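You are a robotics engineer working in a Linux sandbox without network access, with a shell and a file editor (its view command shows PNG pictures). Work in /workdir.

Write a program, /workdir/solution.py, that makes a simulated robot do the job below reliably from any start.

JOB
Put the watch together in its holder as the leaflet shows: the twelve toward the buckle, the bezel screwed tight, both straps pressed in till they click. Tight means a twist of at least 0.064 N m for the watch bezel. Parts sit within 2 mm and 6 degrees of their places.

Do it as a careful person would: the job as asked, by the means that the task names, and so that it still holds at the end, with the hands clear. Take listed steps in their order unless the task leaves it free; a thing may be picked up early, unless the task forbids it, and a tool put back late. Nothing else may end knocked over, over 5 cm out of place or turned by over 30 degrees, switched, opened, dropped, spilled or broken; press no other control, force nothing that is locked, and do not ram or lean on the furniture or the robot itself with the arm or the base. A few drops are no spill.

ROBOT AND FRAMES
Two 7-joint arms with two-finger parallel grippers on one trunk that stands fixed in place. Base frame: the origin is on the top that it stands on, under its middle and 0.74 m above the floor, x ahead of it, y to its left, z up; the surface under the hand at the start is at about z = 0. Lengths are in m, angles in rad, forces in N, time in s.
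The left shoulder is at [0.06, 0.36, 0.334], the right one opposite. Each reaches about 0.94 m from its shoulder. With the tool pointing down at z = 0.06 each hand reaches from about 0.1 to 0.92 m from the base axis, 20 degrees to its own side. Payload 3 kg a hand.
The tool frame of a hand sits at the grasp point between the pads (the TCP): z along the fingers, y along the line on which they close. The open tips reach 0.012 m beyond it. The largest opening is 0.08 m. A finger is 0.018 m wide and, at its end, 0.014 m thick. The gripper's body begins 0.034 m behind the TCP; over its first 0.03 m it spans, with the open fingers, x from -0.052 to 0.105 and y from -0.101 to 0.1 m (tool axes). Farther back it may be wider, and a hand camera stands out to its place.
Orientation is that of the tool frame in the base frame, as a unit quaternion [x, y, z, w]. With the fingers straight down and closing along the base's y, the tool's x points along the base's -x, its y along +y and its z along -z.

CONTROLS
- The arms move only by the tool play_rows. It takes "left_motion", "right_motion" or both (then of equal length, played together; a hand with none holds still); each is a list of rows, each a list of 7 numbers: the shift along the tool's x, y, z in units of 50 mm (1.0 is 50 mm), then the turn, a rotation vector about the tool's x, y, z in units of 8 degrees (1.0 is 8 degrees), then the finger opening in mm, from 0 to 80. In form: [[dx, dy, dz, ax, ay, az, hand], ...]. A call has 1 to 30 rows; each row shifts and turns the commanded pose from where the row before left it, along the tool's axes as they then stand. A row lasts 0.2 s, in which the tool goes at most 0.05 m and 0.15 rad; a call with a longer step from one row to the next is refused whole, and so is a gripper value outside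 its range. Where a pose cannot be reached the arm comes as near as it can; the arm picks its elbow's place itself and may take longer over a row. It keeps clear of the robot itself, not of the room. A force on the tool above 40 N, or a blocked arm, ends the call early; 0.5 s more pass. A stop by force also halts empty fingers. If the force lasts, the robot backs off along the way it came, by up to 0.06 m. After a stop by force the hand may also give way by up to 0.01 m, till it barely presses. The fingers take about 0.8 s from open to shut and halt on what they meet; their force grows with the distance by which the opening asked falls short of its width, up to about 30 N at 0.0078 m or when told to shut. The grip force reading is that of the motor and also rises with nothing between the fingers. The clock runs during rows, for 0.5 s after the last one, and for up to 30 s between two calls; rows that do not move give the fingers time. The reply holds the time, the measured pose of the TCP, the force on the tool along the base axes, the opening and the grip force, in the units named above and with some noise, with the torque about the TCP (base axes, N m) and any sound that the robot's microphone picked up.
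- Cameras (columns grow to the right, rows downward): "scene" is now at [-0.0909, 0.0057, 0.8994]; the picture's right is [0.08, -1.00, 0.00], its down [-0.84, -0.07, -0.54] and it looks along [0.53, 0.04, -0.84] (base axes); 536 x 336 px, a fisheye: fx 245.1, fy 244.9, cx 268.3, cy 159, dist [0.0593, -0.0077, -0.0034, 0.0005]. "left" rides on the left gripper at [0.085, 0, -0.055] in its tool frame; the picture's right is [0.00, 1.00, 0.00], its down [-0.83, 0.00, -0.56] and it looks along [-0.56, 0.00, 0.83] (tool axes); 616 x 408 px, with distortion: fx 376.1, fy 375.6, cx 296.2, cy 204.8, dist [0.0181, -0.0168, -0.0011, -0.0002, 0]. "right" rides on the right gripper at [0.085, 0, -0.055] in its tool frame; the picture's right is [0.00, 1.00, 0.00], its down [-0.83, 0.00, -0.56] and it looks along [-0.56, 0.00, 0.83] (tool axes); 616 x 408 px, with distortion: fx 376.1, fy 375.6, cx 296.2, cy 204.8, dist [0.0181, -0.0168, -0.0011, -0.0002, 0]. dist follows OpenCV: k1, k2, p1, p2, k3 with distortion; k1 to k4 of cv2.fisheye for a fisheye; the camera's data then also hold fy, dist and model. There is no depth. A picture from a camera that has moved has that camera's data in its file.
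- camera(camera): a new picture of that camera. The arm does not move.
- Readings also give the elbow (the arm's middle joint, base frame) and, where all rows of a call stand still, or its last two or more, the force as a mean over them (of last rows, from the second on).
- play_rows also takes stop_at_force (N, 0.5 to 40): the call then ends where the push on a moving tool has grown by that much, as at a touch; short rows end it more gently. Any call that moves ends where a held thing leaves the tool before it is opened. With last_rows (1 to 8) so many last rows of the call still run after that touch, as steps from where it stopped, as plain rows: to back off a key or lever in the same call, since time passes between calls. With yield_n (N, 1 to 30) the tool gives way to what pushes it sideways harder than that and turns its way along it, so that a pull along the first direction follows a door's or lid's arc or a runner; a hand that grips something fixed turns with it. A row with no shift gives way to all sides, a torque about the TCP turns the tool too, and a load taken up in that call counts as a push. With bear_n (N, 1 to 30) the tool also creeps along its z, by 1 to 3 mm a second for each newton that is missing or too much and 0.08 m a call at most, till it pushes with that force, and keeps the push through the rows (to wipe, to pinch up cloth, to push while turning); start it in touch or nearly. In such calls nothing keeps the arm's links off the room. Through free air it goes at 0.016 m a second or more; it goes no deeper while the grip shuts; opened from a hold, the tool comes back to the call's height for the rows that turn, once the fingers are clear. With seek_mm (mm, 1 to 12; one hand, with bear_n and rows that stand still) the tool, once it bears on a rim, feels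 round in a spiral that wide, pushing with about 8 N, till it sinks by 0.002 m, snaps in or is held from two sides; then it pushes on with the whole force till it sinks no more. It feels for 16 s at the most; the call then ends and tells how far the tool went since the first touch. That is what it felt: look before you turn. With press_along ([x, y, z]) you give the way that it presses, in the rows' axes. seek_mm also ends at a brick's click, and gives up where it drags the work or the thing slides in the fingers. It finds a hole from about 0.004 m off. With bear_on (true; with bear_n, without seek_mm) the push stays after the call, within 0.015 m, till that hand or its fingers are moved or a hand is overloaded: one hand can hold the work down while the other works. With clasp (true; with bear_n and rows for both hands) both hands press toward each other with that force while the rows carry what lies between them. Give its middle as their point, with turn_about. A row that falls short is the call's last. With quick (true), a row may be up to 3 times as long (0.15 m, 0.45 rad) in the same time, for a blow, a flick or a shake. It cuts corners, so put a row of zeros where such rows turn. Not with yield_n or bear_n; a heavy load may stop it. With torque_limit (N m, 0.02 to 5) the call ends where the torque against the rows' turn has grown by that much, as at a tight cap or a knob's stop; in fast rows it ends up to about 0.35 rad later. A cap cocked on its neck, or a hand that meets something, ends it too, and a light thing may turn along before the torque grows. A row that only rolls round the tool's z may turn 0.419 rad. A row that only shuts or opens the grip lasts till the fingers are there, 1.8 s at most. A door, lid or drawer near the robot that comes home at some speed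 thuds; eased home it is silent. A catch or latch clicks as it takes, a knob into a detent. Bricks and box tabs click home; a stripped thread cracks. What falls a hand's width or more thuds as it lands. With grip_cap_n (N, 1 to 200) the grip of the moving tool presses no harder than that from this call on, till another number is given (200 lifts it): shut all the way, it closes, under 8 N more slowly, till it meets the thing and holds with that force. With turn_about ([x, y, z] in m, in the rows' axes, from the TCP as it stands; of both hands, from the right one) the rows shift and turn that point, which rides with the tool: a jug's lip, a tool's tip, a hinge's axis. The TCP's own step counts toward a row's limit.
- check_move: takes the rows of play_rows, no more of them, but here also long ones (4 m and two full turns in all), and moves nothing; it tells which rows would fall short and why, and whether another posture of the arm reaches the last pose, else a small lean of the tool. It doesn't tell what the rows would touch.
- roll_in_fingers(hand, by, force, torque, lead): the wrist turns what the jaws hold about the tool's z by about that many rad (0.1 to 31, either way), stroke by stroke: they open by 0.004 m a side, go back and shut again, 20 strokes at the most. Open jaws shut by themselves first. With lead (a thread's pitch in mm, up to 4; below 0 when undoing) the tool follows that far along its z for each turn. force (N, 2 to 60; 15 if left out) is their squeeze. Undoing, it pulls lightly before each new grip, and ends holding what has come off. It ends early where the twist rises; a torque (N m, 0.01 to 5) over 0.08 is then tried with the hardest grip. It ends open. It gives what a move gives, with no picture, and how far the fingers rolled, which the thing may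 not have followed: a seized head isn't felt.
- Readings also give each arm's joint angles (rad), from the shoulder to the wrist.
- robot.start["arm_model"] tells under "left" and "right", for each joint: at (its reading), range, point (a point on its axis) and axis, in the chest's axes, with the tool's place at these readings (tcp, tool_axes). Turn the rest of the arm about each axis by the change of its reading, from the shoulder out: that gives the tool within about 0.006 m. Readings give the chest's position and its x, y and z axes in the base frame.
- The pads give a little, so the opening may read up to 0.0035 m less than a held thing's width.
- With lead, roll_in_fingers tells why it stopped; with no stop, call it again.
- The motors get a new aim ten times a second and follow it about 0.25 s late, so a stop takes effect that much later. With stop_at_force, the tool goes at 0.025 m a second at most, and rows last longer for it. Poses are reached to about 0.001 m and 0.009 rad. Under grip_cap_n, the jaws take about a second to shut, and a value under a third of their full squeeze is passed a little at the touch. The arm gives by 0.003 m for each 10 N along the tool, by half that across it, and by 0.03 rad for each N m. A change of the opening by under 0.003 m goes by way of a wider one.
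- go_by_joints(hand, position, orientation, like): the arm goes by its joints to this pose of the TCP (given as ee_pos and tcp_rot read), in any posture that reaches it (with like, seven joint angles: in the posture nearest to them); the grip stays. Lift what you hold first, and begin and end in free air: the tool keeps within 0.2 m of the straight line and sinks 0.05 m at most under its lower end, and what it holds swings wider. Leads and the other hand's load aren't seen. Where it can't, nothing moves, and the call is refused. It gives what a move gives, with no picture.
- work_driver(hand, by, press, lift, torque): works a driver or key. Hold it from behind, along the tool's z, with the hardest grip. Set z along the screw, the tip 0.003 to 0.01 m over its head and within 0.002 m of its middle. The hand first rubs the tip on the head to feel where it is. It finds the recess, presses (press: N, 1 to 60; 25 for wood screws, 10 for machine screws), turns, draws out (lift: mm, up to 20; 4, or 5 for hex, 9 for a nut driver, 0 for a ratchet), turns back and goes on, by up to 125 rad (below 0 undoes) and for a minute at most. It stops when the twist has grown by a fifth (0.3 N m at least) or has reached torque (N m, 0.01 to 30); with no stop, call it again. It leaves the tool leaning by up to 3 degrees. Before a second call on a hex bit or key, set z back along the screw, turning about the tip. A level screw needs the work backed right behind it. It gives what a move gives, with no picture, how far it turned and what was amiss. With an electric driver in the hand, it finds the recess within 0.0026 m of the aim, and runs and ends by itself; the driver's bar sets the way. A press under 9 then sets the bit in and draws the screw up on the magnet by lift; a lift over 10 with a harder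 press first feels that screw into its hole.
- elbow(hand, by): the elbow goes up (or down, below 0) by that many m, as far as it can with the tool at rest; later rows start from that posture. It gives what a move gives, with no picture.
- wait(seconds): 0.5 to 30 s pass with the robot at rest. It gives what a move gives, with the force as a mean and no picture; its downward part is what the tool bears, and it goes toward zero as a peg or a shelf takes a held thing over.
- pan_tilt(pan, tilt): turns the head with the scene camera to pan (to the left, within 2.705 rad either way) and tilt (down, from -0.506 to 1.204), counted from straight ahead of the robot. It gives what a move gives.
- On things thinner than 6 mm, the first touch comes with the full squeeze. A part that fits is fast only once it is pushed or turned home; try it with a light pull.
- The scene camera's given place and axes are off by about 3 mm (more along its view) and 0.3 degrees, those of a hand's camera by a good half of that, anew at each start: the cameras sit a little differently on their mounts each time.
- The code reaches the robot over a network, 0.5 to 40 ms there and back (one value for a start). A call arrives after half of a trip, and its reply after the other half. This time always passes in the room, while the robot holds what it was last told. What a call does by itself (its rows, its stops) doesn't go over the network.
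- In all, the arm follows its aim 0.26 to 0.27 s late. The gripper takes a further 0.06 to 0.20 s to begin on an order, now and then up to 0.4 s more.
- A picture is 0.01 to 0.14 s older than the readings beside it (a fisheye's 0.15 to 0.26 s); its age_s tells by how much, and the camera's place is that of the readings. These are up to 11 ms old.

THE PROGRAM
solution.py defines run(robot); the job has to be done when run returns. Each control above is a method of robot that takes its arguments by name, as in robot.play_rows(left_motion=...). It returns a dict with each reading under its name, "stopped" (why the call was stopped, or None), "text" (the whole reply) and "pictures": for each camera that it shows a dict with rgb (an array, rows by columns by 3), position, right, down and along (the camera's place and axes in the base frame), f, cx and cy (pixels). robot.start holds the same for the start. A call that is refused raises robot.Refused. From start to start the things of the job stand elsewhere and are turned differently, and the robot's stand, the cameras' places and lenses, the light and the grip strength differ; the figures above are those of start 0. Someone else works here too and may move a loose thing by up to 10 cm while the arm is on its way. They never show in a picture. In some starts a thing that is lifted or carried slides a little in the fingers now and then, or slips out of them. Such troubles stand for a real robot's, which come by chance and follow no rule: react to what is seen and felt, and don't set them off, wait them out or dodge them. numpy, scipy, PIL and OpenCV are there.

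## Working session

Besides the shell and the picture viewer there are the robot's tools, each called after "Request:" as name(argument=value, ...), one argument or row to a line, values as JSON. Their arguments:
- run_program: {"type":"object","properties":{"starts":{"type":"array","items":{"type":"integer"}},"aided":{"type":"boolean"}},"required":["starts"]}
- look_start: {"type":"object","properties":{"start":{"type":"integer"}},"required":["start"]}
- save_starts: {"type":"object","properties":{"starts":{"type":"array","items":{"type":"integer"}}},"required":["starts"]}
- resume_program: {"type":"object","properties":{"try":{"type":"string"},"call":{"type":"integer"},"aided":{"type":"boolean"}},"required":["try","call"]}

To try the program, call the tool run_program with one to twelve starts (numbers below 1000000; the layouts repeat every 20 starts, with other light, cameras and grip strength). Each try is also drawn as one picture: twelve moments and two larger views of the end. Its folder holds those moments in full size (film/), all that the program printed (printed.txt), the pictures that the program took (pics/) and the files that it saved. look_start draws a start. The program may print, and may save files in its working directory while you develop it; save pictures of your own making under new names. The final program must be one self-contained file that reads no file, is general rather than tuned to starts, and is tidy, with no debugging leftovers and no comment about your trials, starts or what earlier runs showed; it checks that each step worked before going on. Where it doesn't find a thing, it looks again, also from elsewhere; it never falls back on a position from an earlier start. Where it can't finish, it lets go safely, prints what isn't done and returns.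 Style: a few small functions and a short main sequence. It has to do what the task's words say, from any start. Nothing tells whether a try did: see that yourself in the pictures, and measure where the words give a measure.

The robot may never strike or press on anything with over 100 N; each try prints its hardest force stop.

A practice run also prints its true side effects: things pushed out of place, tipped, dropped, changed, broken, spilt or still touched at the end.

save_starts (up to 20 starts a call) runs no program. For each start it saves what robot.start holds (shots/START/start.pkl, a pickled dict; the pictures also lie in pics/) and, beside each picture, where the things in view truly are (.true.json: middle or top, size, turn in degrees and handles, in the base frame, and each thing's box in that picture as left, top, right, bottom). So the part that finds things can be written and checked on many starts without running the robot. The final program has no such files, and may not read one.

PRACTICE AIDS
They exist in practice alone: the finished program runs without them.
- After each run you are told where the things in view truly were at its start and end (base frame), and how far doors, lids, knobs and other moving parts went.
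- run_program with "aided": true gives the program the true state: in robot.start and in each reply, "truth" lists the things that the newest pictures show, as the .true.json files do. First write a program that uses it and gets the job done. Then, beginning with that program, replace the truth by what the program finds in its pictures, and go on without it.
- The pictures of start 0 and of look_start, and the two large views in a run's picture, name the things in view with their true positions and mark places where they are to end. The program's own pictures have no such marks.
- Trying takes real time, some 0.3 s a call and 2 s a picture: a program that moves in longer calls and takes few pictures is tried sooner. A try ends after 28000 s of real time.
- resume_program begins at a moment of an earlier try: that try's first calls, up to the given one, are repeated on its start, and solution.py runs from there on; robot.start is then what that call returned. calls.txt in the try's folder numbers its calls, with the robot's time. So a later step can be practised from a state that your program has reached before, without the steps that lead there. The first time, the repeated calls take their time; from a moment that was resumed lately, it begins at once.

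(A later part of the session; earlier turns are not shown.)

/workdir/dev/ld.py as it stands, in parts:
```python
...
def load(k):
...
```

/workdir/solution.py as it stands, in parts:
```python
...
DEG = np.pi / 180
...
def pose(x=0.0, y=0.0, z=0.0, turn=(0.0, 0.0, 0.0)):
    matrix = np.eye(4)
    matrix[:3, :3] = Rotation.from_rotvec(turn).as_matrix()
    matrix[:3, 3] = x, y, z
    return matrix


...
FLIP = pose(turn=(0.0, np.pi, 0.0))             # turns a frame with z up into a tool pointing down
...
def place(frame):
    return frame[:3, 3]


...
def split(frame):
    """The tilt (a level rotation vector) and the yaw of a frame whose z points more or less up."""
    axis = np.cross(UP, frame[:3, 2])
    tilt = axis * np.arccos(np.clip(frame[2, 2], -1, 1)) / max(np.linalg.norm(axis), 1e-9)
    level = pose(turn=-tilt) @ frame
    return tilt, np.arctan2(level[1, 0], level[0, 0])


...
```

```bash
cd /workdir && cut -c1-210 runs/023_start28/log.txt
```

```text
[  0    0s]   fit OPEN_PADS [556.3 -42.8 335.2   0.1  -0.   -0.1] q=0.97 moved [-1.9 -0.4  4. ] [ 0.1 -0.  -0.1] q0=0.16
[  0    0s]   fit OPEN_PADS [457.6 492.9 327.9   0.   -0.   -0. ] q=0.96 moved [ 0.2  0.8  2.9] [ 0. -0. -0.] q0=0.29
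[  4    6s] > come
[  5   10s] > survey
[ 10   15s] > search case
[ 10   15s] < search [238.2 100.   41.    0.1   1.  -90.1]
[ 15   23s]   fit CASE [238.1  99.9  40.9   0.    0.  -90. ] q=0.90 moved [-0.  -0.1 -0.1] [ 0.   0.   0.1] q0=0.90
[ 15   23s] > search spacer ring
[ 15   23s] < search [243.4 264.8  23.    0.6   0.9 -90. ]
[ 15   23s] > search movement
[ 15   23s] < search [ 303.   199.9   22.9    1.3    2.1 -115.2]
[ 15   23s] > search dial rim
[ 15   23s] < search [303.3   0.5  23.7  -1.1   1.5 -90. ]
[ 15   23s] > search bezel
[ 15   23s] < search [243.5 -67.4  23.6   2.4  -0.5 -90. ]
[ 15   23s] > search buckle strap
[ 15   23s] < search [367.1  33.   22.3  -0.    2.3 -90. ]
[ 15   23s] > search long strap
[ 15   23s] < search [ 367.1  156.9   21.9    1.     5.1   89.8]
[ 15   23s] > search glass
[ 15   23s] < search [313.1 100.1  22.3  -2.2   0.1 -90. ]
[ 23   46s]   fit SPACER [242.7 265.2  23.2   0.4   0.1 -90. ] q=0.94 moved [-0.7  0.5  0.2] [-0.3 -0.8 -0. ] q0=0.87
[ 23   46s] > pick_up spacer ring
[ 26   49s]     feel right 1 calls, err [ 0.8 -0.2  0.5] at [242.9 264.4  33.7   0.2  -0.   90. ] 
[ 26   49s]     settle right 0 calls, err [ 0.8 -0.2  0.5] at [242.9 264.4  33.7   0.2  -0.   90. ] 
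[ 27   51s]     grip 0 0.036 4.6 [0.4, 0.3, 0.7]
[ 28   53s]         truth movement spacer ring [243. 265.  81. -90.   0.]
[ 28   53s] > drop_in spacer ring
[ 30   54s]         truth movement spacer ring [268. 119.  82. -90.   0.]
[ 32   56s]         truth movement spacer ring [200. 121.  81. -90.   0.]
[ 33   56s]   fit CASE [238.  100.   40.7   0.    0.  -90. ] q=0.90 moved [-0.1  0.1 -0.2] [ 0.   0.  -0.1] q0=0.90
[ 33   56s]   fit SPACER IN HAND q=0.32 moved [-1.5 -0.8  1.4] [ 0.1 -9.2  0. ] q0=0.22
[ 34   58s]         truth movement spacer ring [239. 100.  53. -90.   0.]
[ 35   59s]     settle right 1 calls, err [ 0.  -0.4  0. ] at [239.1  99.9  63.2  -0.2   0.   89.8] 
[ 36   60s]         truth movement spacer ring [239. 100.  49. -90.   0.]
[ 36   60s]     settle right 0 calls, err [-0.1 -0.3 -0.5] at [239.  100.   57.7  -0.2   0.   89.8] 
[ 37   62s]         truth movement spacer ring [239. 100.  45. -90.   0.]
[ 37   62s]     feel right 1 calls, err [ 0.1 -0.3  0.3] at [239.   99.8  53.9  -0.2   0.   89.8] 
[ 37   62s]     settle right 0 calls, err [ 0.1 -0.3  0.3] at [239.   99.8  53.9  -0.2   0.   89.8] 
[ 38   63s]         truth movement spacer ring [238. 100.  34. -90.   0.]
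[ 38   63s]     grip 46.0 0.0462 0.0 [0.8, 0.2, 0.3]
[ 39   64s] > looks_seated spacer ring
[ 44   66s]   fit CASE [238.1  99.7  41.    0.    0.  -90. ] q=0.91 moved [ 0.1 -0.2  0.3] [ 0.  0.  0.] q0=0.90
[ 44   66s]   fit SPACER_INSET [237.5  99.5  30.5  -3.2   1.8 -90. ] q=0.61 moved [-0.6 -0.3 -1.5] [-3.2  1.8  0. ] q0=0.50
[ 44   66s] < looks_seated True
[ 49   70s]   fit DIAL [ 302.9  200.1   22.7    0.6    0.4 -114.8] q=0.93 moved [-0.1  0.2 -0.2] [-0.7 -1.7  0.4] q0=0.92
[ 49   70s] > pick_up movement
[ 52   73s]     feel right 1 calls, err [-1.   0.2 -0. ] at [ 303.   201.1   35.7    0.     0.5   80. ] 
[ 55   76s]     settle right 3 calls, err [-0.1  0.  -0. ] at [ 303.   200.2   35.7    0.     0.5   80. ] 
[ 56   78s]     grip 0 0.0358 6.0 [0.1, -0.6, 0.0]
[ 57   81s]         truth watch movement [ 303.  200.   80. -115.    0.]
[ 57   81s] > drop_in movement
[ 59   82s]         truth watch movement [ 269.  119.   80. -105.    0.]
[ 61   83s]         truth watch movement [ 200.  119.   80. -105.    0.]
[ 62   83s]   fit CASE [237.9 100.   40.5   0.    0.  -90. ] q=0.90 moved [-0.2  0.3 -0.4] [ 0.  0. -0.] q0=0.88
[ 62   83s]   fit DIAL IN HAND q=0.72 moved [ 0.1 -0.1 -0.1] [ 0.3  1.2 -0.5] q0=0.70
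[ 63   86s]         truth watch movement [239. 100.  53. -91.   1.]
[ 63   86s]     settle right 0 calls, err [ 0.2 -0.7  0. ] at [ 238.6   99.9   63.1    0.6    0.2  104. ] 
[ 64   87s]         truth watch movement [238. 100.  47. -90.   1.]
[ 64   87s]     settle right 0 calls, err [-0.1  0.3  0.1] at [ 237.6  100.    57.     0.6    0.2  104.5] 
[ 65   88s]         truth watch movement [238. 100.  44. -91.   1.]
[ 65   88s]     feel right 1 calls, err [-0.2 -0.4 -0.2] at [ 238.2  100.2   54.3    1.     0.9  104.4] 
[ 65   88s]     settle right 0 calls, err [-0.2 -0.4 -0.2] at [ 238.2  100.2   54.3    1.     0.9  104.4] 
[ 66   89s]         truth watch movement [238. 100.  35. -91.   0.]
[ 66   89s]     grip 46.0 0.0457 0.0 [-0.3, 0.1, 0.1]
[ 67   91s] > looks_seated movement
[ 72   93s]   fit CASE [238.2 100.   40.9   0.    0.  -89.9] q=0.90 moved [ 0.2 -0.   0.4] [ 0.   0.   0.1] q0=0.90
[ 72   93s]   fit DIAL_INSET [238.1  99.8  31.7  -3.2   0.4 -89.6] q=0.80 moved [-0.  -0.2 -0.3] [-3.2  0.4  0.3] q0=0.73
[ 72   93s] < looks_seated True
[ 77   97s]   fit RIM [302.8   0.2  22.6   0.7  -0.  -90. ] q=0.86 moved [-0.5 -0.2 -1.1] [ 1.8 -1.6 -0. ] q0=0.68
[ 77   97s] > pick_up dial rim
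[ 80  100s]     feel right 1 calls, err [-0.3 -0.9 -0.4] at [303.7   0.5  33.    0.3  -0.   89.8] 
[ 81  101s]     settle right 1 calls, err [-0.   0.1 -0.3] at [302.7   0.2  32.9   0.3  -0.   89.8] 
[ 82  104s]         truth dial rim [303.   0.  25. -90.   2.]
[ 82  104s]     grip 0 0.0357 6.2 [0.5, -0.5, -0.1]
[ 83  106s]         truth dial rim [303.  -1.  81. -90.   2.]
[ 83  106s] > drop_in dial rim
[ 85  108s]         truth dial rim [270. 120.  83. -90.   2.]
[ 87  109s]         truth dial rim [200. 119.  82. -90.   2.]
[ 88  109s]   fit CASE [238.1  99.8  41.1   0.    0.  -90. ] q=0.91 moved [-0.1 -0.2  0.2] [ 0.   0.  -0.1] q0=0.90
[ 88  109s]   fit RIM IN HAND q=0.63 moved [-0.8  0.   0.5] [-2.   0.3  0. ] q0=0.57
[ 89  111s]         truth dial rim [238.  99.  54. -90.   1.]
[ 90  112s]     settle right 1 calls, err [ 0.1  0.1  0.3] at [237.6  99.   63.3  -0.2  -2.   90. ] 
[ 91  113s]         truth dial rim [238.  99.  50. -90.   0.]
[ 91  113s]     settle right 0 calls, err [-0.   0.3 -0.2] at [237.4  99.1  57.8   0.2  -1.9  90. ] 
[ 92  115s]         truth dial rim [238.  98.  46. -90.   0.]
[ 92  115s]     feel right 1 calls, err [ 0.4 -0.1  0.4] at [237.8  98.7  54.2   0.2  -1.9  90. ] 
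[ 92  115s]     settle right 0 calls, err [ 0.4 -0.1  0.4] at [237.8  98.7  54.2   0.2  -1.9  90. ] 
[ 93  116s]         truth dial rim [238. 100.  38. -90.   0.]
[ 93  116s]     grip 46.0 0.0458 0.1 [0.5, -0.5, 0.8]
[ 94  117s] > looks_seated dial rim
[ 99  119s]   fit CASE [238.  100.1  41.2   0.    0.  -89.9] q=0.91 moved [-0.   0.3  0.1] [ 0.   0.   0.1] q0=0.90
[ 99  119s]   fit RIM [238.1 100.3  37.   -1.2   1.2 -89.9] q=0.88 moved [ 0.   0.2 -0.1] [-1.2  1.2  0. ] q0=0.87
[ 99  119s] < looks_seated True
[104  123s]   fit GLASS [313.  100.5  22.1   0.3  -0.3 -90. ] q=0.95 moved [-0.1  0.4 -0.2] [ 2.5 -0.4  0. ] q0=0.93
[104  123s] > pick_up glass
[107  126s]     feel right 1 calls, err [-0.1 -0.9 -0.6] at [313.8 100.6  32.7   0.1  -0.2  90.2] 
[108  128s]     settle right 1 calls, err [ 0.1  0.  -0.6] at [312.9 100.4  32.7   0.1  -0.2  90.2] 
[109  129s]     grip 0 0.0357 5.6 [0.1, -1.0, -0.3]
[110  132s]         truth watch glass [312. 100.  81. -90.   0.]
[110  132s] > drop_in glass
[112  133s]         truth watch glass [270. 119.  81. -90.   0.]
[114  134s]         truth watch glass [199. 119.  82. -90.   1.]
[115  134s]   fit CASE [238.3 100.1  40.9   0.    0.  -90. ] q=0.90 moved [ 0.2  0.  -0.3] [ 0.   0.  -0.1] q0=0.89
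[115  134s]   fit GLASS IN HAND q=0.73 moved [-0.6 -0.2 -0.1] [-0.7 -0.5  0. ] q0=0.63
[116  136s]         truth watch glass [238.  98.  56. -90.   1.]
[116  136s]     settle right 0 calls, err [ 1.1 -0.2 -0.9] at [238.1  98.9  64.4  -0.9  -0.6  90.2] 
[117  138s]         truth watch glass [238. 100.  50. -90.   1.]
[118  139s]     settle right 1 calls, err [ 0.3  0.  -0.6] at [237.9  99.7  58.1  -0.9  -0.6  90.2] 
[119  140s]         truth watch glass [238. 100.  46. -90.   1.]
[119  140s]     feel right 1 calls, err [-0.7 -0.1  0. ] at [238.  100.7  54.5  -0.3  -1.   90.2] 
[119  140s]     settle right 0 calls, err [-0.7 -0.1  0. ] at [238.  100.7  54.5  -0.3  -1.   90.2] 
[120  141s]         truth watch glass [238. 100.  40. -90.   0.]
[120  141s]     grip 46.0 0.0456 0.1 [0.3, -0.1, 1.2]
[121  142s] > feels_seated glass
[126  145s]   fit CASE [238.1 100.   41.1   0.    0.  -90. ] q=0.91 moved [-0.1 -0.1  0.2] [ 0.  0.  0.] q0=0.90
[127  147s]     settle right 0 calls, err [ 0.3 -0.6  0.2] at [238.7  99.7  65.9  -0.1   0.2  90.3] 
[128  148s]     settle right 0 calls, err [-0.2 -0.3 -1. ] at [238.4 100.2  61.1  -0.1  -0.1  89.8] 
[129  151s]     play_rows stopped in row 10 (right hand): the force on the tool changed by as much as was asked; the commanded pose now  HEARD None [ 238.4  100.4   53.6] [0.2, -0.3, 1.0] 
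[129  151s]     feel right 1 calls, err [-0.4 -0.3 -3.5] at [238.4 100.4  53.6  -0.1  -0.1  89.8] True
[131  153s]     grip 60 0.0596 0.0 [0.7, 0.0, -0.9]
[131  153s] < feels_seated True
[136  156s]   fit BEZEL [243.  -67.7  22.5   0.6   0.  -90. ] q=0.82 moved [-0.4 -0.4 -1.1] [-1.8  0.5  0. ] q0=0.60
[136  156s] > pick_up bezel
[139  160s]     feel right 1 calls, err [-0.2 -0.6  0.2] at [243.6 -67.6  37.6   0.   -0.2  90.3] 
[141  162s]     settle right 2 calls, err [ 0.2  0.2  0.1] at [242.8 -68.   37.7   0.   -0.2  90.3] 
[142  163s]     grip 0 0.0473 13.7 [0.0, -0.2, 0.0]
[143  165s]         truth watch bezel [243. -68.  79. -90.   0.]
[143  165s] > screw_on bezel
[145  167s]         truth watch bezel [270. 121.  79. -90.   0.]
[147  168s]         truth watch bezel [201. 120.  79. -90.   0.]
[148  168s]   fit CASE [237.9  99.7  41.3   0.    0.  -90. ] q=0.91 moved [-0.2 -0.3  0.2] [ 0.   0.  -0.1] q0=0.90
[148  168s]   fit BEZEL IN HAND q=0.65 moved [-0.1 -0.2 -0.2] [-0.1  0.6  0. ] q0=0.61
[149  171s]         truth watch bezel [237.  99.  53. -90.   0.]
[150  172s]     settle right 1 calls, err [-0.   0.3  0.1] at [237.6  99.2  64.   -0.2  -0.1  89.9] 
[151  173s]         truth watch bezel [238.  99.  48. -90.   0.]
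[151  173s]     settle right 0 calls, err [-0.1  0.3 -0.4] at [ 237.6   99.3   58.5    0.1    0.6   89.8] 
[152  176s]         truth watch bezel [238. 100.  42. -90.   0.]
[153  239s]     roll_in_fingers the twist at the wrist rose to the torque asked for HEARD None [ 238.7   98.9   51.1] [0.5, 0.4, -0.4] 12.811
[153  239s]         truth watch movement [238. 100.  34. -89.   0.]
[153  239s]         truth dial rim [238.  99.  38. -88.   0.]
[153  239s]         truth watch bezel [238. 100.  40. -91.   0.]
[154  241s] > looks_seated bezel
[159  244s]   fit CASE [238.2  99.9  40.8   0.    0.  -90.5] q=0.65 moved [ 0.3  0.1 -0.5] [ 0.   0.  -0.4] q0=0.64
[159  244s]   fit BEZEL_INSET [238.2 100.4  34.6  -0.1   0.2 -90.5] q=0.77 moved [ 0.   0.5 -1.2] [-0.1  0.2 -0. ] q0=0.73
[159  244s] < looks_seated True
[164  248s]   fit BUCKLE_STRAP [367.2  32.2  20.7   0.1   0.5 -90.2] q=0.92 moved [ 0.1 -0.8 -1.6] [ 0.1 -1.7 -0.1] q0=0.60
[164  248s] > pick_up buckle strap
[167  252s]     feel right 1 calls, err [-0.8 -0.3  0.6] at [365.2   9.   30.4  -0.1 -11.1  89.9] 
[167  252s]     settle right 0 calls, err [-0.8 -0.3  0.6] at [365.2   9.   30.4  -0.1 -11.1  89.9] 
[168  253s]     grip 0 0.0203 17.5 [0.5, 0.8, -0.5]
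[169  256s]         truth buckle strap [366. -13.  83. -90.   0.]
[169  256s] > press_in buckle strap
[171  257s]         truth buckle strap [271.  99.  84. -90.  11.]
[173  258s]         truth buckle strap [200.  97.  83. -90.  11.]
[174  258s]   fit CASE [238.4  99.6  41.3   0.    0.  -90.5] q=0.48 moved [ 0.2 -0.3  0.5] [ 0.  0. -0.] q0=0.47
[174  258s]   fit CASE [238.4  99.6  41.3   0.    0.  -90.5] q=0.48 moved [ 0.2 -0.3  0.5] [ 0.  0. -0.] q0=0.47
[174  258s] > survey
[175  261s]         truth buckle strap [200.  98. 192. -90.  11.]
[177  265s]     play_rows stopped in row 15 (right hand): the held thing left the tool; the commanded pose is now the measured one HEARD thud, thud [ 347.3  155.4  250.5] [-0.1, 0.2, -0.8] 
[177  265s]         truth buckle strap [425. 377.   6. -94.   9.]
[178  265s]         truth buckle strap [425. 377.   5. -94.   3.]
[179  268s]         truth buckle strap [424. 378.   3. -95.   0.]
[182  269s]   fit BUCKLE_STRAP [362.8  27.9  13.6  -6.9  -1.7 -84.7] q=0.08 moved [-4.4 -4.3 -7.1] [-7.  -1.9  5.5] q0=0.01
[182  269s]   fit BUCKLE_STRAP [362.1  26.2  14.8  -4.9  -3.7 -83.3] q=0.08 moved [-5.1 -6.  -5.9] [-5.2 -3.9  6.9] q0=0.01
[182  269s] > survey
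[188  277s] > search case
[188  277s] < search [238.1 100.4  41.8  -0.3  -0.2  89.4]
[188  277s] > search buckle strap
[188  277s] < search [ 368.3  157.3   22.4    2.6    3.3   91.9]
[193  289s]   fit BUCKLE_STRAP [ 367.3  157.6   19.2    3.9    1.6   90.8] q=0.44 moved [-0.9  0.3 -3.2] [ 1.3 -1.7 -1.1] q0=0.27
[193  289s]   fit BUCKLE_STRAP [367.6 157.3  20.9  -1.   -1.   91.3] q=0.51 moved [-0.7 -0.  -1.5] [-3.6 -4.3 -0.6] q0=0.27
[193  289s] > survey
[199  297s] > search case
[199  297s] < search [239.4 101.5  43.5  -2.6   3.7 -90. ]
[199  297s] > search buckle strap
[199  297s] < search [365.4 157.   21.4  -4.1  -1.6  88.1]
[204  309s]   fit BUCKLE_STRAP [366.7 157.6  19.9  -0.4  -1.9  88. ] q=0.51 moved [ 1.3  0.6 -1.5] [ 3.6 -0.3  0. ] q0=0.26
[204  309s]   fit BUCKLE_STRAP [366.7 157.6  19.9  -0.4  -1.9  88. ] q=0.50 moved [ 1.3  0.6 -1.5] [ 3.6 -0.3  0. ] q0=0.26
[204  309s] > survey
[210  317s] > search case
[210  317s] < search [239.3  98.3  42.7   1.9   1.7 -91.2]
[210  317s] > search buckle strap
[210  317s] < search None
[210  317s] > survey
[215  328s] > search case
[215  328s] < search [239.1  99.9  41.3  -0.8   1.3 -90.4]
[215  328s] > search buckle strap
[215  328s] < search None
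[220  340s]   fit BUCKLE_STRAP [366.6 157.4  21.3  -0.8  -1.6  87.9] q=0.50 moved [ 1.1  0.5 -0. ] [ 3.3  0.  -0.1] q0=0.23
[220  340s]   fit BUCKLE_STRAP [367.8 157.3  21.9  -1.   -0.2  91.4] q=0.52 moved [ 2.3  0.4  0.5] [ 3.   1.6  3.3] q0=0.23
[220  340s] > survey
[226  348s] > search case
[226  348s] < search [237.  100.4  39.9  -0.1   0.3  89.4]
[226  348s] > search buckle strap
[226  348s] < search [368.3 157.   21.7  -2.6   6.5  92.9]
[231  361s]   fit BUCKLE_STRAP [367.6 157.3  21.6  -1.1   0.5  91.3] q=0.51 moved [-0.7  0.3 -0.1] [ 1.4 -6.1 -1.5] q0=0.40
[231  361s]   fit BUCKLE_STRAP [367.6 157.3  21.4  -1.   -0.5  91.3] q=0.51 moved [-0.7  0.3 -0.2] [ 1.5 -7.1 -1.5] q0=0.40
[231  361s] > survey
[237  369s] > search case
[237  369s] < search [239.  100.8  42.9  -2.6   3.8 -90.1]
[237  369s] > search buckle strap
[237  369s] < search [365.1 156.3  19.3  -0.6  -0.7  87.5]
[242  386s]   fit BUCKLE_STRAP [366.3 157.5  20.9  -0.4  -1.5  88. ] q=0.50 moved [ 1.2  1.2  1.6] [ 0.2 -0.8  0.5] q0=0.14
[242  386s]   fit BUCKLE_STRAP [366.3 157.5  20.9  -0.4  -1.6  88.1] q=0.50 moved [ 1.2  1.2  1.6] [ 0.2 -0.9  0.5] q0=0.14
[242  386s] > survey
[248  394s] > search case
[248  394s] < search [239.5  98.5  43.2   2.    1.7 -91.8]
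[248  394s] > search buckle strap
[248  394s] < search None
[248  394s] > survey
[253  408s] > search case
[253  408s] < search [238.2 100.   40.4  -0.6   2.3 -90.5]
[253  408s] > search buckle strap
[253  408s] < search None
[258  422s]   fit BUCKLE_STRAP [366.4 157.4  20.7  -0.7  -1.6  88. ] q=0.50 moved [ 1.3  1.1  1.4] [-0.1 -0.9  0.4] q0=0.11
[258  422s]   fit BUCKLE_STRAP [366.4 157.4  20.7  -0.7  -1.6  88. ] q=0.50 moved [ 1.3  1.1  1.4] [-0.1 -0.9  0.5] q0=0.11
[258  422s] > survey
[264  430s] > search case
[264  430s] < search [238.1 100.3  41.7  -0.2   0.   89.6]
[264  430s] > search buckle strap
[264  430s] < search [ 368.2  157.3   21.9    2.6    4.2   91.9]
[269  444s]   fit BUCKLE_STRAP [ 367.4  157.8   19.8    4.2    2.2   91. ] q=0.44 moved [-0.8  0.5 -2.1] [ 1.6 -1.9 -1. ] q0=0.32
[269  444s]   fit BUCKLE_STRAP [ 366.8  157.6   20.5    1.8    0.6   89.1] q=0.46 moved [-1.4  0.3 -1.4] [-0.9 -3.5 -2.8] q0=0.32
[269  444s] > survey
[275  452s] > search case
[275  452s] < search [239.9 101.8  44.3  -1.8   3.3 -90.1]
[275  452s] > search buckle strap
[275  452s] < search [365.5 157.3  21.7  -4.   -0.7  88.1]
[280  468s]   fit BUCKLE_STRAP [ 366.3  157.3   20.9    0.5    0.1   88.4] q=0.48 moved [ 0.8 -0.  -0.8] [ 4.5  0.8  0.3] q0=0.34
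[280  468s]   fit BUCKLE_STRAP [ 366.4  157.3   20.8    1.     0.6   88.6] q=0.48 moved [ 0.8 -0.  -0.9] [ 5.   1.3  0.5] q0=0.34
[280  468s] > survey
[286  476s] > search case
[286  476s] < search [238.6  99.1  40.6   2.9   3.3 -91.6]
[286  476s] > search buckle strap
[286  476s] < search None
[286  476s] > survey
[291  490s] > search case
[291  490s] < search [238.  100.4  40.4  -0.6   2.  -90.4]
[291  490s] > search buckle strap
[291  490s] < search None
[296  504s]   fit BUCKLE_STRAP [366.1 157.4  21.3  -0.8  -1.3  87.9] q=0.50 moved [ 0.6  0.1 -0.4] [ 3.2 -0.6 -0.2] q0=0.35
[296  504s]   fit BUCKLE_STRAP [366.2 157.4  21.3  -0.8  -1.4  87.9] q=0.50 moved [ 0.6  0.1 -0.4] [ 3.2 -0.7 -0.1] q0=0.35
[296  504s] > survey
[302  511s] > search case
[302  511s] < search [237.1 100.1  39.7  -0.4   0.4  89.7]
[302  511s] > search buckle strap
[302  511s] < search [366.1 156.9  20.7  -0.5   5.6  87.5]
[307  524s]   fit BUCKLE_STRAP [ 366.7  157.5   20.6    1.3    1.5   88.7] q=0.48 moved [ 0.5  0.6 -0. ] [ 1.9 -4.1  1.1] q0=0.43
[307  524s]   fit BUCKLE_STRAP [367.6 157.2  21.6  -1.2  -0.2  91.2] q=0.50 moved [ 1.5  0.4  0.9] [-0.4 -5.8  3.7] q0=0.43
[307  524s] > survey
[313  532s] > search case
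[313  532s] < search [238.3 101.1  42.   -2.9   3.5 -89.8]
[313  532s] > search buckle strap
[313  532s] < search [ 365.   156.6   18.7    0.5    1.    87.4]
[318  544s]   fit BUCKLE_STRAP [366.7 157.5  21.1  -0.6  -1.6  88. ] q=0.49 moved [ 1.7  0.8  2.4] [-1.1 -2.6  0.6] q0=0.10
[318  544s]   fit BUCKLE_STRAP [366.6 157.4  21.2  -0.7  -1.8  88. ] q=0.50 moved [ 1.7  0.8  2.5] [-1.2 -2.8  0.6] q0=0.10
[318  544s] > survey
[324  552s] > search case
[324  552s] < search [239.2  98.8  42.2   2.2   2.6 -91.3]
[324  552s] > search buckle strap
[324  552s] < search None
[324  552s] > survey
[329  562s] > search case
[329  562s] < search [237.5 100.2  40.1  -0.3   2.1 -90.4]
[329  562s] > search buckle strap
[329  562s] < search None
[334  574s]   fit BUCKLE_STRAP [366.3 157.7  20.8  -0.6  -1.6  88. ] q=0.50 moved [ 1.4  1.   2.1] [-1.1 -2.6  0.6] q0=0.14
[334  574s]   fit BUCKLE_STRAP [366.4 157.7  20.7  -0.6  -1.9  88. ] q=0.50 moved [ 1.4  1.   2. ] [-1.1 -2.9  0.6] q0=0.14
[334  574s] > survey
[340  583s] > search case
[340  583s] < search [238.1 100.3  41.3  -0.6   0.3  89.7]
[340  583s] > search buckle strap
[340  583s] < search [ 368.8  157.2   22.6    6.8    2.7   91.4]
[345  596s]   fit BUCKLE_STRAP [ 367.3  158.    19.2    5.1    1.8   91.4] q=0.46 moved [-1.5  0.8 -3.4] [-1.7 -0.9 -0. ] q0=0.12
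[345  596s]   fit BUCKLE_STRAP [366.3 157.8  20.3   1.1  -0.   88.5] q=0.48 moved [-2.4  0.6 -2.3] [-5.7 -2.5 -2.9] q0=0.12
[345  596s] > survey
[351  604s] > search case
[351  604s] < search [238.7 101.3  42.2  -2.7   3.5 -89.8]
[351  604s] > search buckle strap
[351  604s] < search [ 365.2  156.9   18.9    2.5    0.5   87.1]
[356  616s]   fit BUCKLE_STRAP [ 366.6  158.1   21.7    0.7    1.    88.7] q=0.47 moved [ 1.4  1.1  2.8] [-1.8  0.5  1.6] q0=0.27
[356  616s]   fit BUCKLE_STRAP [366.4 157.9  22.1  -1.2  -1.   87.9] q=0.50 moved [ 1.2  1.   3.3] [-3.7 -1.5  0.8] q0=0.27
[356  616s] > survey
[362  624s] > search case
[362  624s] < search [238.9  98.9  41.3   2.7   2.1 -91.3]
[362  624s] > search buckle strap
[362  624s] < search None
[362  624s] > survey
[367  636s] > search case
[367  636s] < search [238.1  99.8  40.3  -0.2   2.3 -90.3]
[367  636s] > search buckle strap
[367  636s] < search None
```

View /workdir/runs/023_start28/film.png

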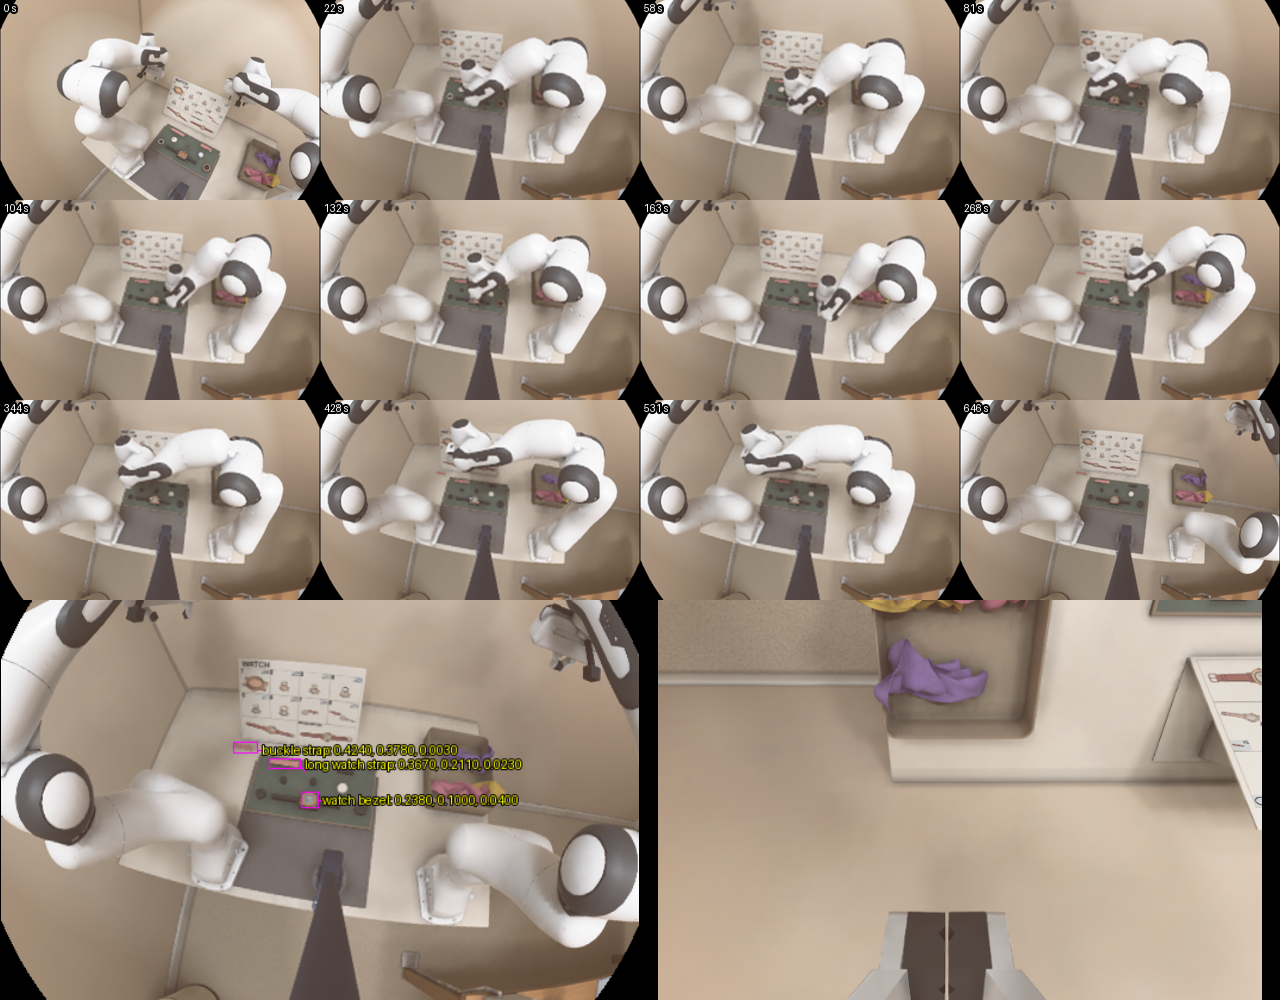

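```bash
cd /workdir && grep -v "settle\|truth" runs/023_start100/log.txt | grep -i "IN HAND\|INSET\|^.*< \(looks\|feels\)" | cut -c1-150 | head -14; awk '/pick_up bezel/{f=1} f' runs/023_start100/log.txt | cut -c1-200 | head -50
```

```text
[ 30   54s]   fit SPACER IN HAND q=0.41 moved [-1.3 -0.1  3.9] [ 0.3  0.2 -0. ] q0=0.23
[ 42   66s]   fit SPACER_INSET [238.1   0.5  30.   -3.2   0.1 -90.1] q=0.61 moved [ 0.   0.3 -1.8] [-3.2  0.1 -0. ] q0=0.51
[ 42   66s] < looks_seated True
[ 59   82s]   fit DIAL IN HAND q=0.78 moved [-0.3 -0.5  0.6] [ 0.2 -0.3 -0.3] q0=0.70
[ 69   92s]   fit DIAL_INSET [238.    1.   30.3   5.3   0.  -92.8] q=0.80 moved [-0.1  0.5 -1.3] [ 5.3  0.1 -2.7] q0=0.76
[ 69   92s] < looks_seated True
[ 86  109s]   fit RIM IN HAND q=0.74 moved [-0.  -0.2 -0.2] [ 2.1  1.1  0. ] q0=0.67
[ 97  119s] < looks_seated True
[112  134s]   fit GLASS IN HAND q=0.89 moved [ 0.3 -0.1 -0.4] [ 0.1 -0.1 -0. ] q0=0.88
[129  153s] < feels_seated True
[149  173s]   fit BEZEL IN HAND q=0.71 moved [ 0.7 -0.2  1.3] [ 0.1  1.3  0. ] q0=0.19
[134  157s] > pick_up bezel
[137  161s]     feel right 1 calls, err [ 0.9 -0.5 -0.6] at [ 243.5 -168.7   38.5    0.4    0.2   90. ] 
[142  166s]     settle right 5 calls, err [ 0.9 -0.3 -0.6] at [ 243.3 -168.7   38.5    0.4    0.2   90. ] 
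[143  168s]     grip 0 0.047 12.5 [-0.4, 0.4, -0.2]
[144  170s]         truth watch bezel [ 244. -168.   78.  -87.    0.]
[144  170s] > screw_on bezel
[146  172s]         truth watch bezel [266.  23.  78. -87.   0.]
[148  173s]         truth watch bezel [201.  19.  77. -87.   0.]
[149  173s]   fit CASE [238.3   0.   41.    0.    0.  -90. ] q=0.94 moved [ 0.1 -0.1  0.1] [ 0.   0.   0.1] q0=0.94
[149  173s]   fit BEZEL IN HAND q=0.71 moved [ 0.7 -0.2  1.3] [ 0.1  1.3  0. ] q0=0.19
[150  176s]         truth watch bezel [240.   0.  51. -79.   0.]
[151  177s]     settle right 1 calls, err [ 0.7 -0.1  0.4] at [238.5  -1.2  65.7   0.6   0.2  89.6] 
[152  178s]         truth watch bezel [238.   1.  45. -78.   0.]
[153  179s]     settle right 1 calls, err [ 0.2  0.2  0.1] at [238.2  -0.7  60.    0.7   0.2  90.2] 
[154  181s]         truth watch bezel [238.   0.  42. -78.   0.]
[155  223s]     roll_in_fingers the grip shut on nothing HEARD None [ 237.6    2.5   59.4] [-0.1, 4.5, -1.1] 3.665
[155  223s]         truth watch movement [238.  -6.  37. -92.   5.]
[155  223s]         truth dial rim [238.  -7.  40. -90.   5.]
[155  223s]         truth watch glass [238.  -8.  42. -88.   5.]
[155  223s]         truth watch bezel [238.  -7.  44.  78.   5.]
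[155  223s]         truth buckle strap [ 368. -117.   24.  -90.    0.]
[155  223s]         truth long watch strap [367. 107.  23. -90.   0.]
[155  223s]         truth open watch case [236.  -7.  37. -89.   5.]
[155  223s]         truth watch board [288.  -5.  18. -90.   0.]
[156  224s]         truth watch movement [238.  -6.  34. -92.   0.]
[156  224s]         truth dial rim [238.  -6.  38. -90.   0.]
[156  224s]         truth watch glass [238.  -6.  40. -88.   0.]
[156  224s]         truth watch bezel [238.  -6.  42.  78.   0.]
[156  224s]         truth open watch case [236.  -6.  35. -89.   0.]
[161  229s]   fit BEZEL [ 240.2 -167.7   23.3    2.6    0.9  -90.1] q=0.02 moved [-2.8 -0.1  0.8] [ 1.7  0.7  0. ] q0=0.00
[161  229s]   fit BEZEL [ 239.6 -166.5   22.3    1.    -8.5  -90.2] q=0.03 moved [-3.4  1.2 -0.3] [ 0.2 -8.7 -0.1] q0=0.00
[161  229s] > survey
[167  237s] > search case
[167  237s] < search [237.2  -5.5  40.9   0.    0.2  91.2]
[167  237s] > search bezel
[167  237s] < search [237.4  -5.4  36.9  -0.3  -0.1  91.2]
[172  247s]   fit BEZEL [238.6  -5.4  36.8   1.    0.3  91.2] q=0.46 moved [ 1.2  0.  -0. ] [ 1.3  0.4  0. ] q0=0.28
[172  247s]   fit BEZEL [238.6  -5.5  35.1  11.8  -0.1  91.2] q=0.50 moved [ 1.2 -0.1 -1.8] [ 12.   0.   0.] q0=0.28
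[172  247s] > survey
[178  255s] > search case
[178  255s] < search [238.6  -4.2  42.   -3.2   6.  -88.7]
[178  255s] > search bezel
[178  255s] < search [236.1  -6.2  35.    0.2   1.7 -88.7]
[183  265s]   fit BEZEL [238.5  -5.5  36.8   0.8   0.  -88.7] q=0.53 moved [ 2.3  0.7  1.8] [ 0.5 -1.7 -0. ] q0=0.18
[183  265s]   fit BEZEL [238.5  -5.5  36.9   0.7  -0.  -88.7] q=0.53 moved [ 2.3  0.6  1.8] [ 0.5 -1.7 -0. ] q0=0.18
[183  265s] > survey
[189  273s] > search case
[189  273s] < search [238.8  -6.2  42.2   1.6   1.6 -89.6]
[189  273s] > search bezel
[189  273s] < search [237.9  -5.6  37.3  -0.8   0.6 -89.6]
```

```bash
cd /workdir && sed -n 150,157p runs/023_start100/calls.txt | cut -c1-200; cat src/*.py > solution.py; cat >> solution.py <<'E'

def run(robot):
    np.set_printoptions(suppress=True, precision=1, linewidth=200)
    def show(r):
        t = pose(*r['right_ee_pos'], turn=Rotation.from_quat(r['right_tcp_rot']).as_rotvec()); tl, y = split(t @ FLIP)
        print(round(r['t']), place(t)*1000, tl[:2]/DEG, round(y/DEG), r['right_force'], r['right_joint angles'], r['right_opening'], r['stopped'], r.get('fingers rolled'), r.get('strokes'), r.get("right joints allow a turn about the tool's z of"))
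        print('    ', [(x['name'], x['centre'], x['yaw'], x['tilt']) for x in r.get('truth', []) if 'bezel' in x['name'] or 'case' in x['name']])
    show(robot.start)
    print({k: [j['range'] for j in v['joints']] if isinstance(v, dict) and 'joints' in v else str(v)[:900] for k, v in robot.start.get('arm_model', {}).items() if k == 'right'})
    for _ in range(5):
        r = robot.roll_in_fingers(hand='right', by=1.2, force=15, torque=0.15, lead=1); show(r)
        if r['stopped']: break
E
python - <<'E'
import pickle
s=pickle.load(open('/workdir/shots/0/start.pkl','rb'))
m=s['arm_model']['right']; print(m if not isinstance(m,dict) else {k:(v if k!='joints' else [j['range'] for j in v]) for k,v in m.items()})
E
```

```text
150 175.7 s play_rows
151 176.6 s play_rows
152 178.0 s play_rows
153 178.9 s play_rows
154 181.4 s play_rows
155 222.8 s roll_in_fingers
156 224.1 s play_rows
157 224.1 s check_move
{'at': [0.19408, -0.01012, 0.08011, 2.08131, 0.00087, 1.07041, 0.27349], 'range': [[-2.86234, 2.86234], [-1.72788, 1.72788], [-2.86234, 2.86234], [0.10472, 3.03687], [-2.86234, 2.86234], [-0.57596, 3.12414], [-3.64774, 2.07694]], 'point': [[0.06, -0.36, 0.0], [0.06, -0.36, 0.0], [0.0569, -0.3606, 0.316], [0.1363, -0.3383, 0.3169], [0.4987, -0.2364, 0.205], [0.4987, -0.2364, 0.205], [0.5835, -0.2127, 0.098]], 'axis': [[0.0, 0.0, 1.0], [-0.1929, 0.9812, 0.0], [-0.0099, -0.002, 1.0], [-0.2707, 0.9627, -0.0008], [0.8447, 0.2372, -0.4797], [-0.2703, 0.9628, 0.0], [0.0, 0.0, -1.0]], 'slides': [False, False, False, False, False, False, False], 'tcp': [0.5835, -0.2127, -0.002], 'tool_axes': [[-1.0, -0.0002, 0.0], [-0.0002, 1.0, 0.0], [0.0, 0.0, -1.0]]}
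```

Request:
resume_program(
  try="023_start100",
  call=154,
  aided=true,
)

```text
start 100: the program ran to its end; ended at 261 s after 5 calls; force stops 0; side effects: none; picture: runs/024_start100/film.png
truly, at the start (base frame, m): watch movement middle [0.303, 0.1, 0.026], turned -115.0 degrees; watch bezel middle [0.243, -0.168, 0.027], turned -90.0 degrees; buckle strap middle [0.367, -0.113, 0.024], turned -90.0 degrees; long watch strap middle [0.367, 0.111, 0.023], turned -90.0 degrees; watch leaflet middle [0.549, -0.047, 0.133], turned -81.0 degrees; purple display cloth middle [0.487, -0.548, 0.034]; cloth basket middle [0.423, -0.5, 0.04], turned -90.0 degrees
truly, at the end (base frame, m): watch movement middle [0.238, 0.0, 0.034], turned -91.0 degrees; dial rim middle [0.238, 0.0, 0.038], turned -90.0 degrees; watch glass middle [0.238, 0.0, 0.04], turned -91.0 degrees; watch bezel middle [0.238, 0.0, 0.041], turned -67.0 degrees; buckle strap middle [0.367, -0.113, 0.024], turned -90.0 degrees; long watch strap middle [0.367, 0.111, 0.023], turned -90.0 degrees; open watch case middle [0.236, 0.0, 0.035], turned -90.0 degrees; watch board middle [0.288, 0.0, 0.018], turned -90.0 degrees; watch leaflet middle [0.549, -0.047, 0.133], turned -81.0 degrees
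182 [238.3  -0.   54.8] [1.  0.2] 90 [-1.4, -0.6, 4.6] [-0.681, -0.695, 2.018, 2.583, 1.311, 0.646, -1.356] 0.0466 None None None [0.873, -2.793]
     [('watch bezel', [0.238, 0.001, 0.042], -84.0, 0), ('open watch case', [0.236, 0.001, 0.035], -90.0, 0)]
{'right': "{'at': [0.05114, -0.00297, 0.01431, 1.97065, 0.0, 1.17408, 0.06562], 'range': [[-2.86234, 2.86234], [-1.72788, 1.72788], [-2.86234, 2.86234], [0.10472, 3.03687], [-2.86234, 2.86234], [-0.57596, 3.12414], [-3.64774, 2.07694]], 'point': [[0.06, -0.36, 0.0], [0.06, -0.36, 0.0], [0.0591, -0.36, 0.316], [0.1414, -0.3547, 0.3163], [0.5266, -0.3294, 0.244], [0.5266, -0.3294, 0.244], [0.6144, -0.3237, 0.137]], 'axis': [[0.0, 0.0, 1.0], [-0.0512, 0.9987, 0.0], [-0.003, -0.0002, 1.0], [-0.0654, 0.9979, 0.0], [0.9203, 0.0603, -0.3865], [-0.0654, 0.9979, -0.0001], [-0.0001, -0.0001, -1.0]], 'slides': [False, False, False, False, False, False, False], 'tcp': [0.6144, -0.3237, 0.037], 'tool_axes': [[-1.0, 0.0001, 0.0001], [0.0001, 1.0, -0.0001], [-0.0001, -0.0001, -1.0]]}"}
198 [238.1  -0.2  54.5] [ 0.9 -0.1] 69 [-0.5, 0.2, 0.2] [-0.822, -0.538, 2.149, 2.602, 1.164, 0.487, -0.913] 0.071 None 1.204 2 None
     [('watch bezel', [0.238, 0.0, 0.042], -153.0, 0), ('open watch case', [0.236, 0.0, 0.035], -90.0, 0)]
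206 [237.8  -0.   54.4] [ 0.9 -0.2] 0 [0.8, 0.2, 0.2] [-0.679, -0.693, 2.025, 2.585, 1.306, 0.635, 0.215] 0.071 None 1.204 2 None
     [('watch bezel', [0.238, 0.0, 0.042], 139.0, 0), ('open watch case', [0.236, 0.0, 0.035], -90.0, 0)]
224 [237.6   0.1  54. ] [0.5 0.2] -27 [0.5, 0.3, 0.1] [-0.782, -0.579, 2.11, 2.592, 1.192, 0.534, 0.745] 0.0705 None 1.204 2 None
     [('watch bezel', [0.238, 0.0, 0.041], 70.0, 0), ('open watch case', [0.236, 0.0, 0.035], -90.0, 0)]
241 [237.8  -0.3  53.6] [1.  0.1] -35 [-0.5, -0.4, 0.3] [-0.733, -0.632, 2.07, 2.588, 1.262, 0.578, 0.848] 0.0706 None 1.204 2 None
     [('watch bezel', [0.238, 0.0, 0.041], 1.0, 0), ('open watch case', [0.236, 0.0, 0.035], -91.0, 0)]
261 [238.2  -0.9  53.4] [ 1.  -0.3] -43 [0.2, 0.3, 0.7] [-0.93, -0.464, 2.246, 2.616, 1.075, 0.407, 1.091] 0.07 None 1.204 2 None
     [('watch bezel', [0.238, 0.0, 0.041], -67.0, 0), ('open watch case', [0.236, 0.0, 0.035], -90.0, 0)]
```

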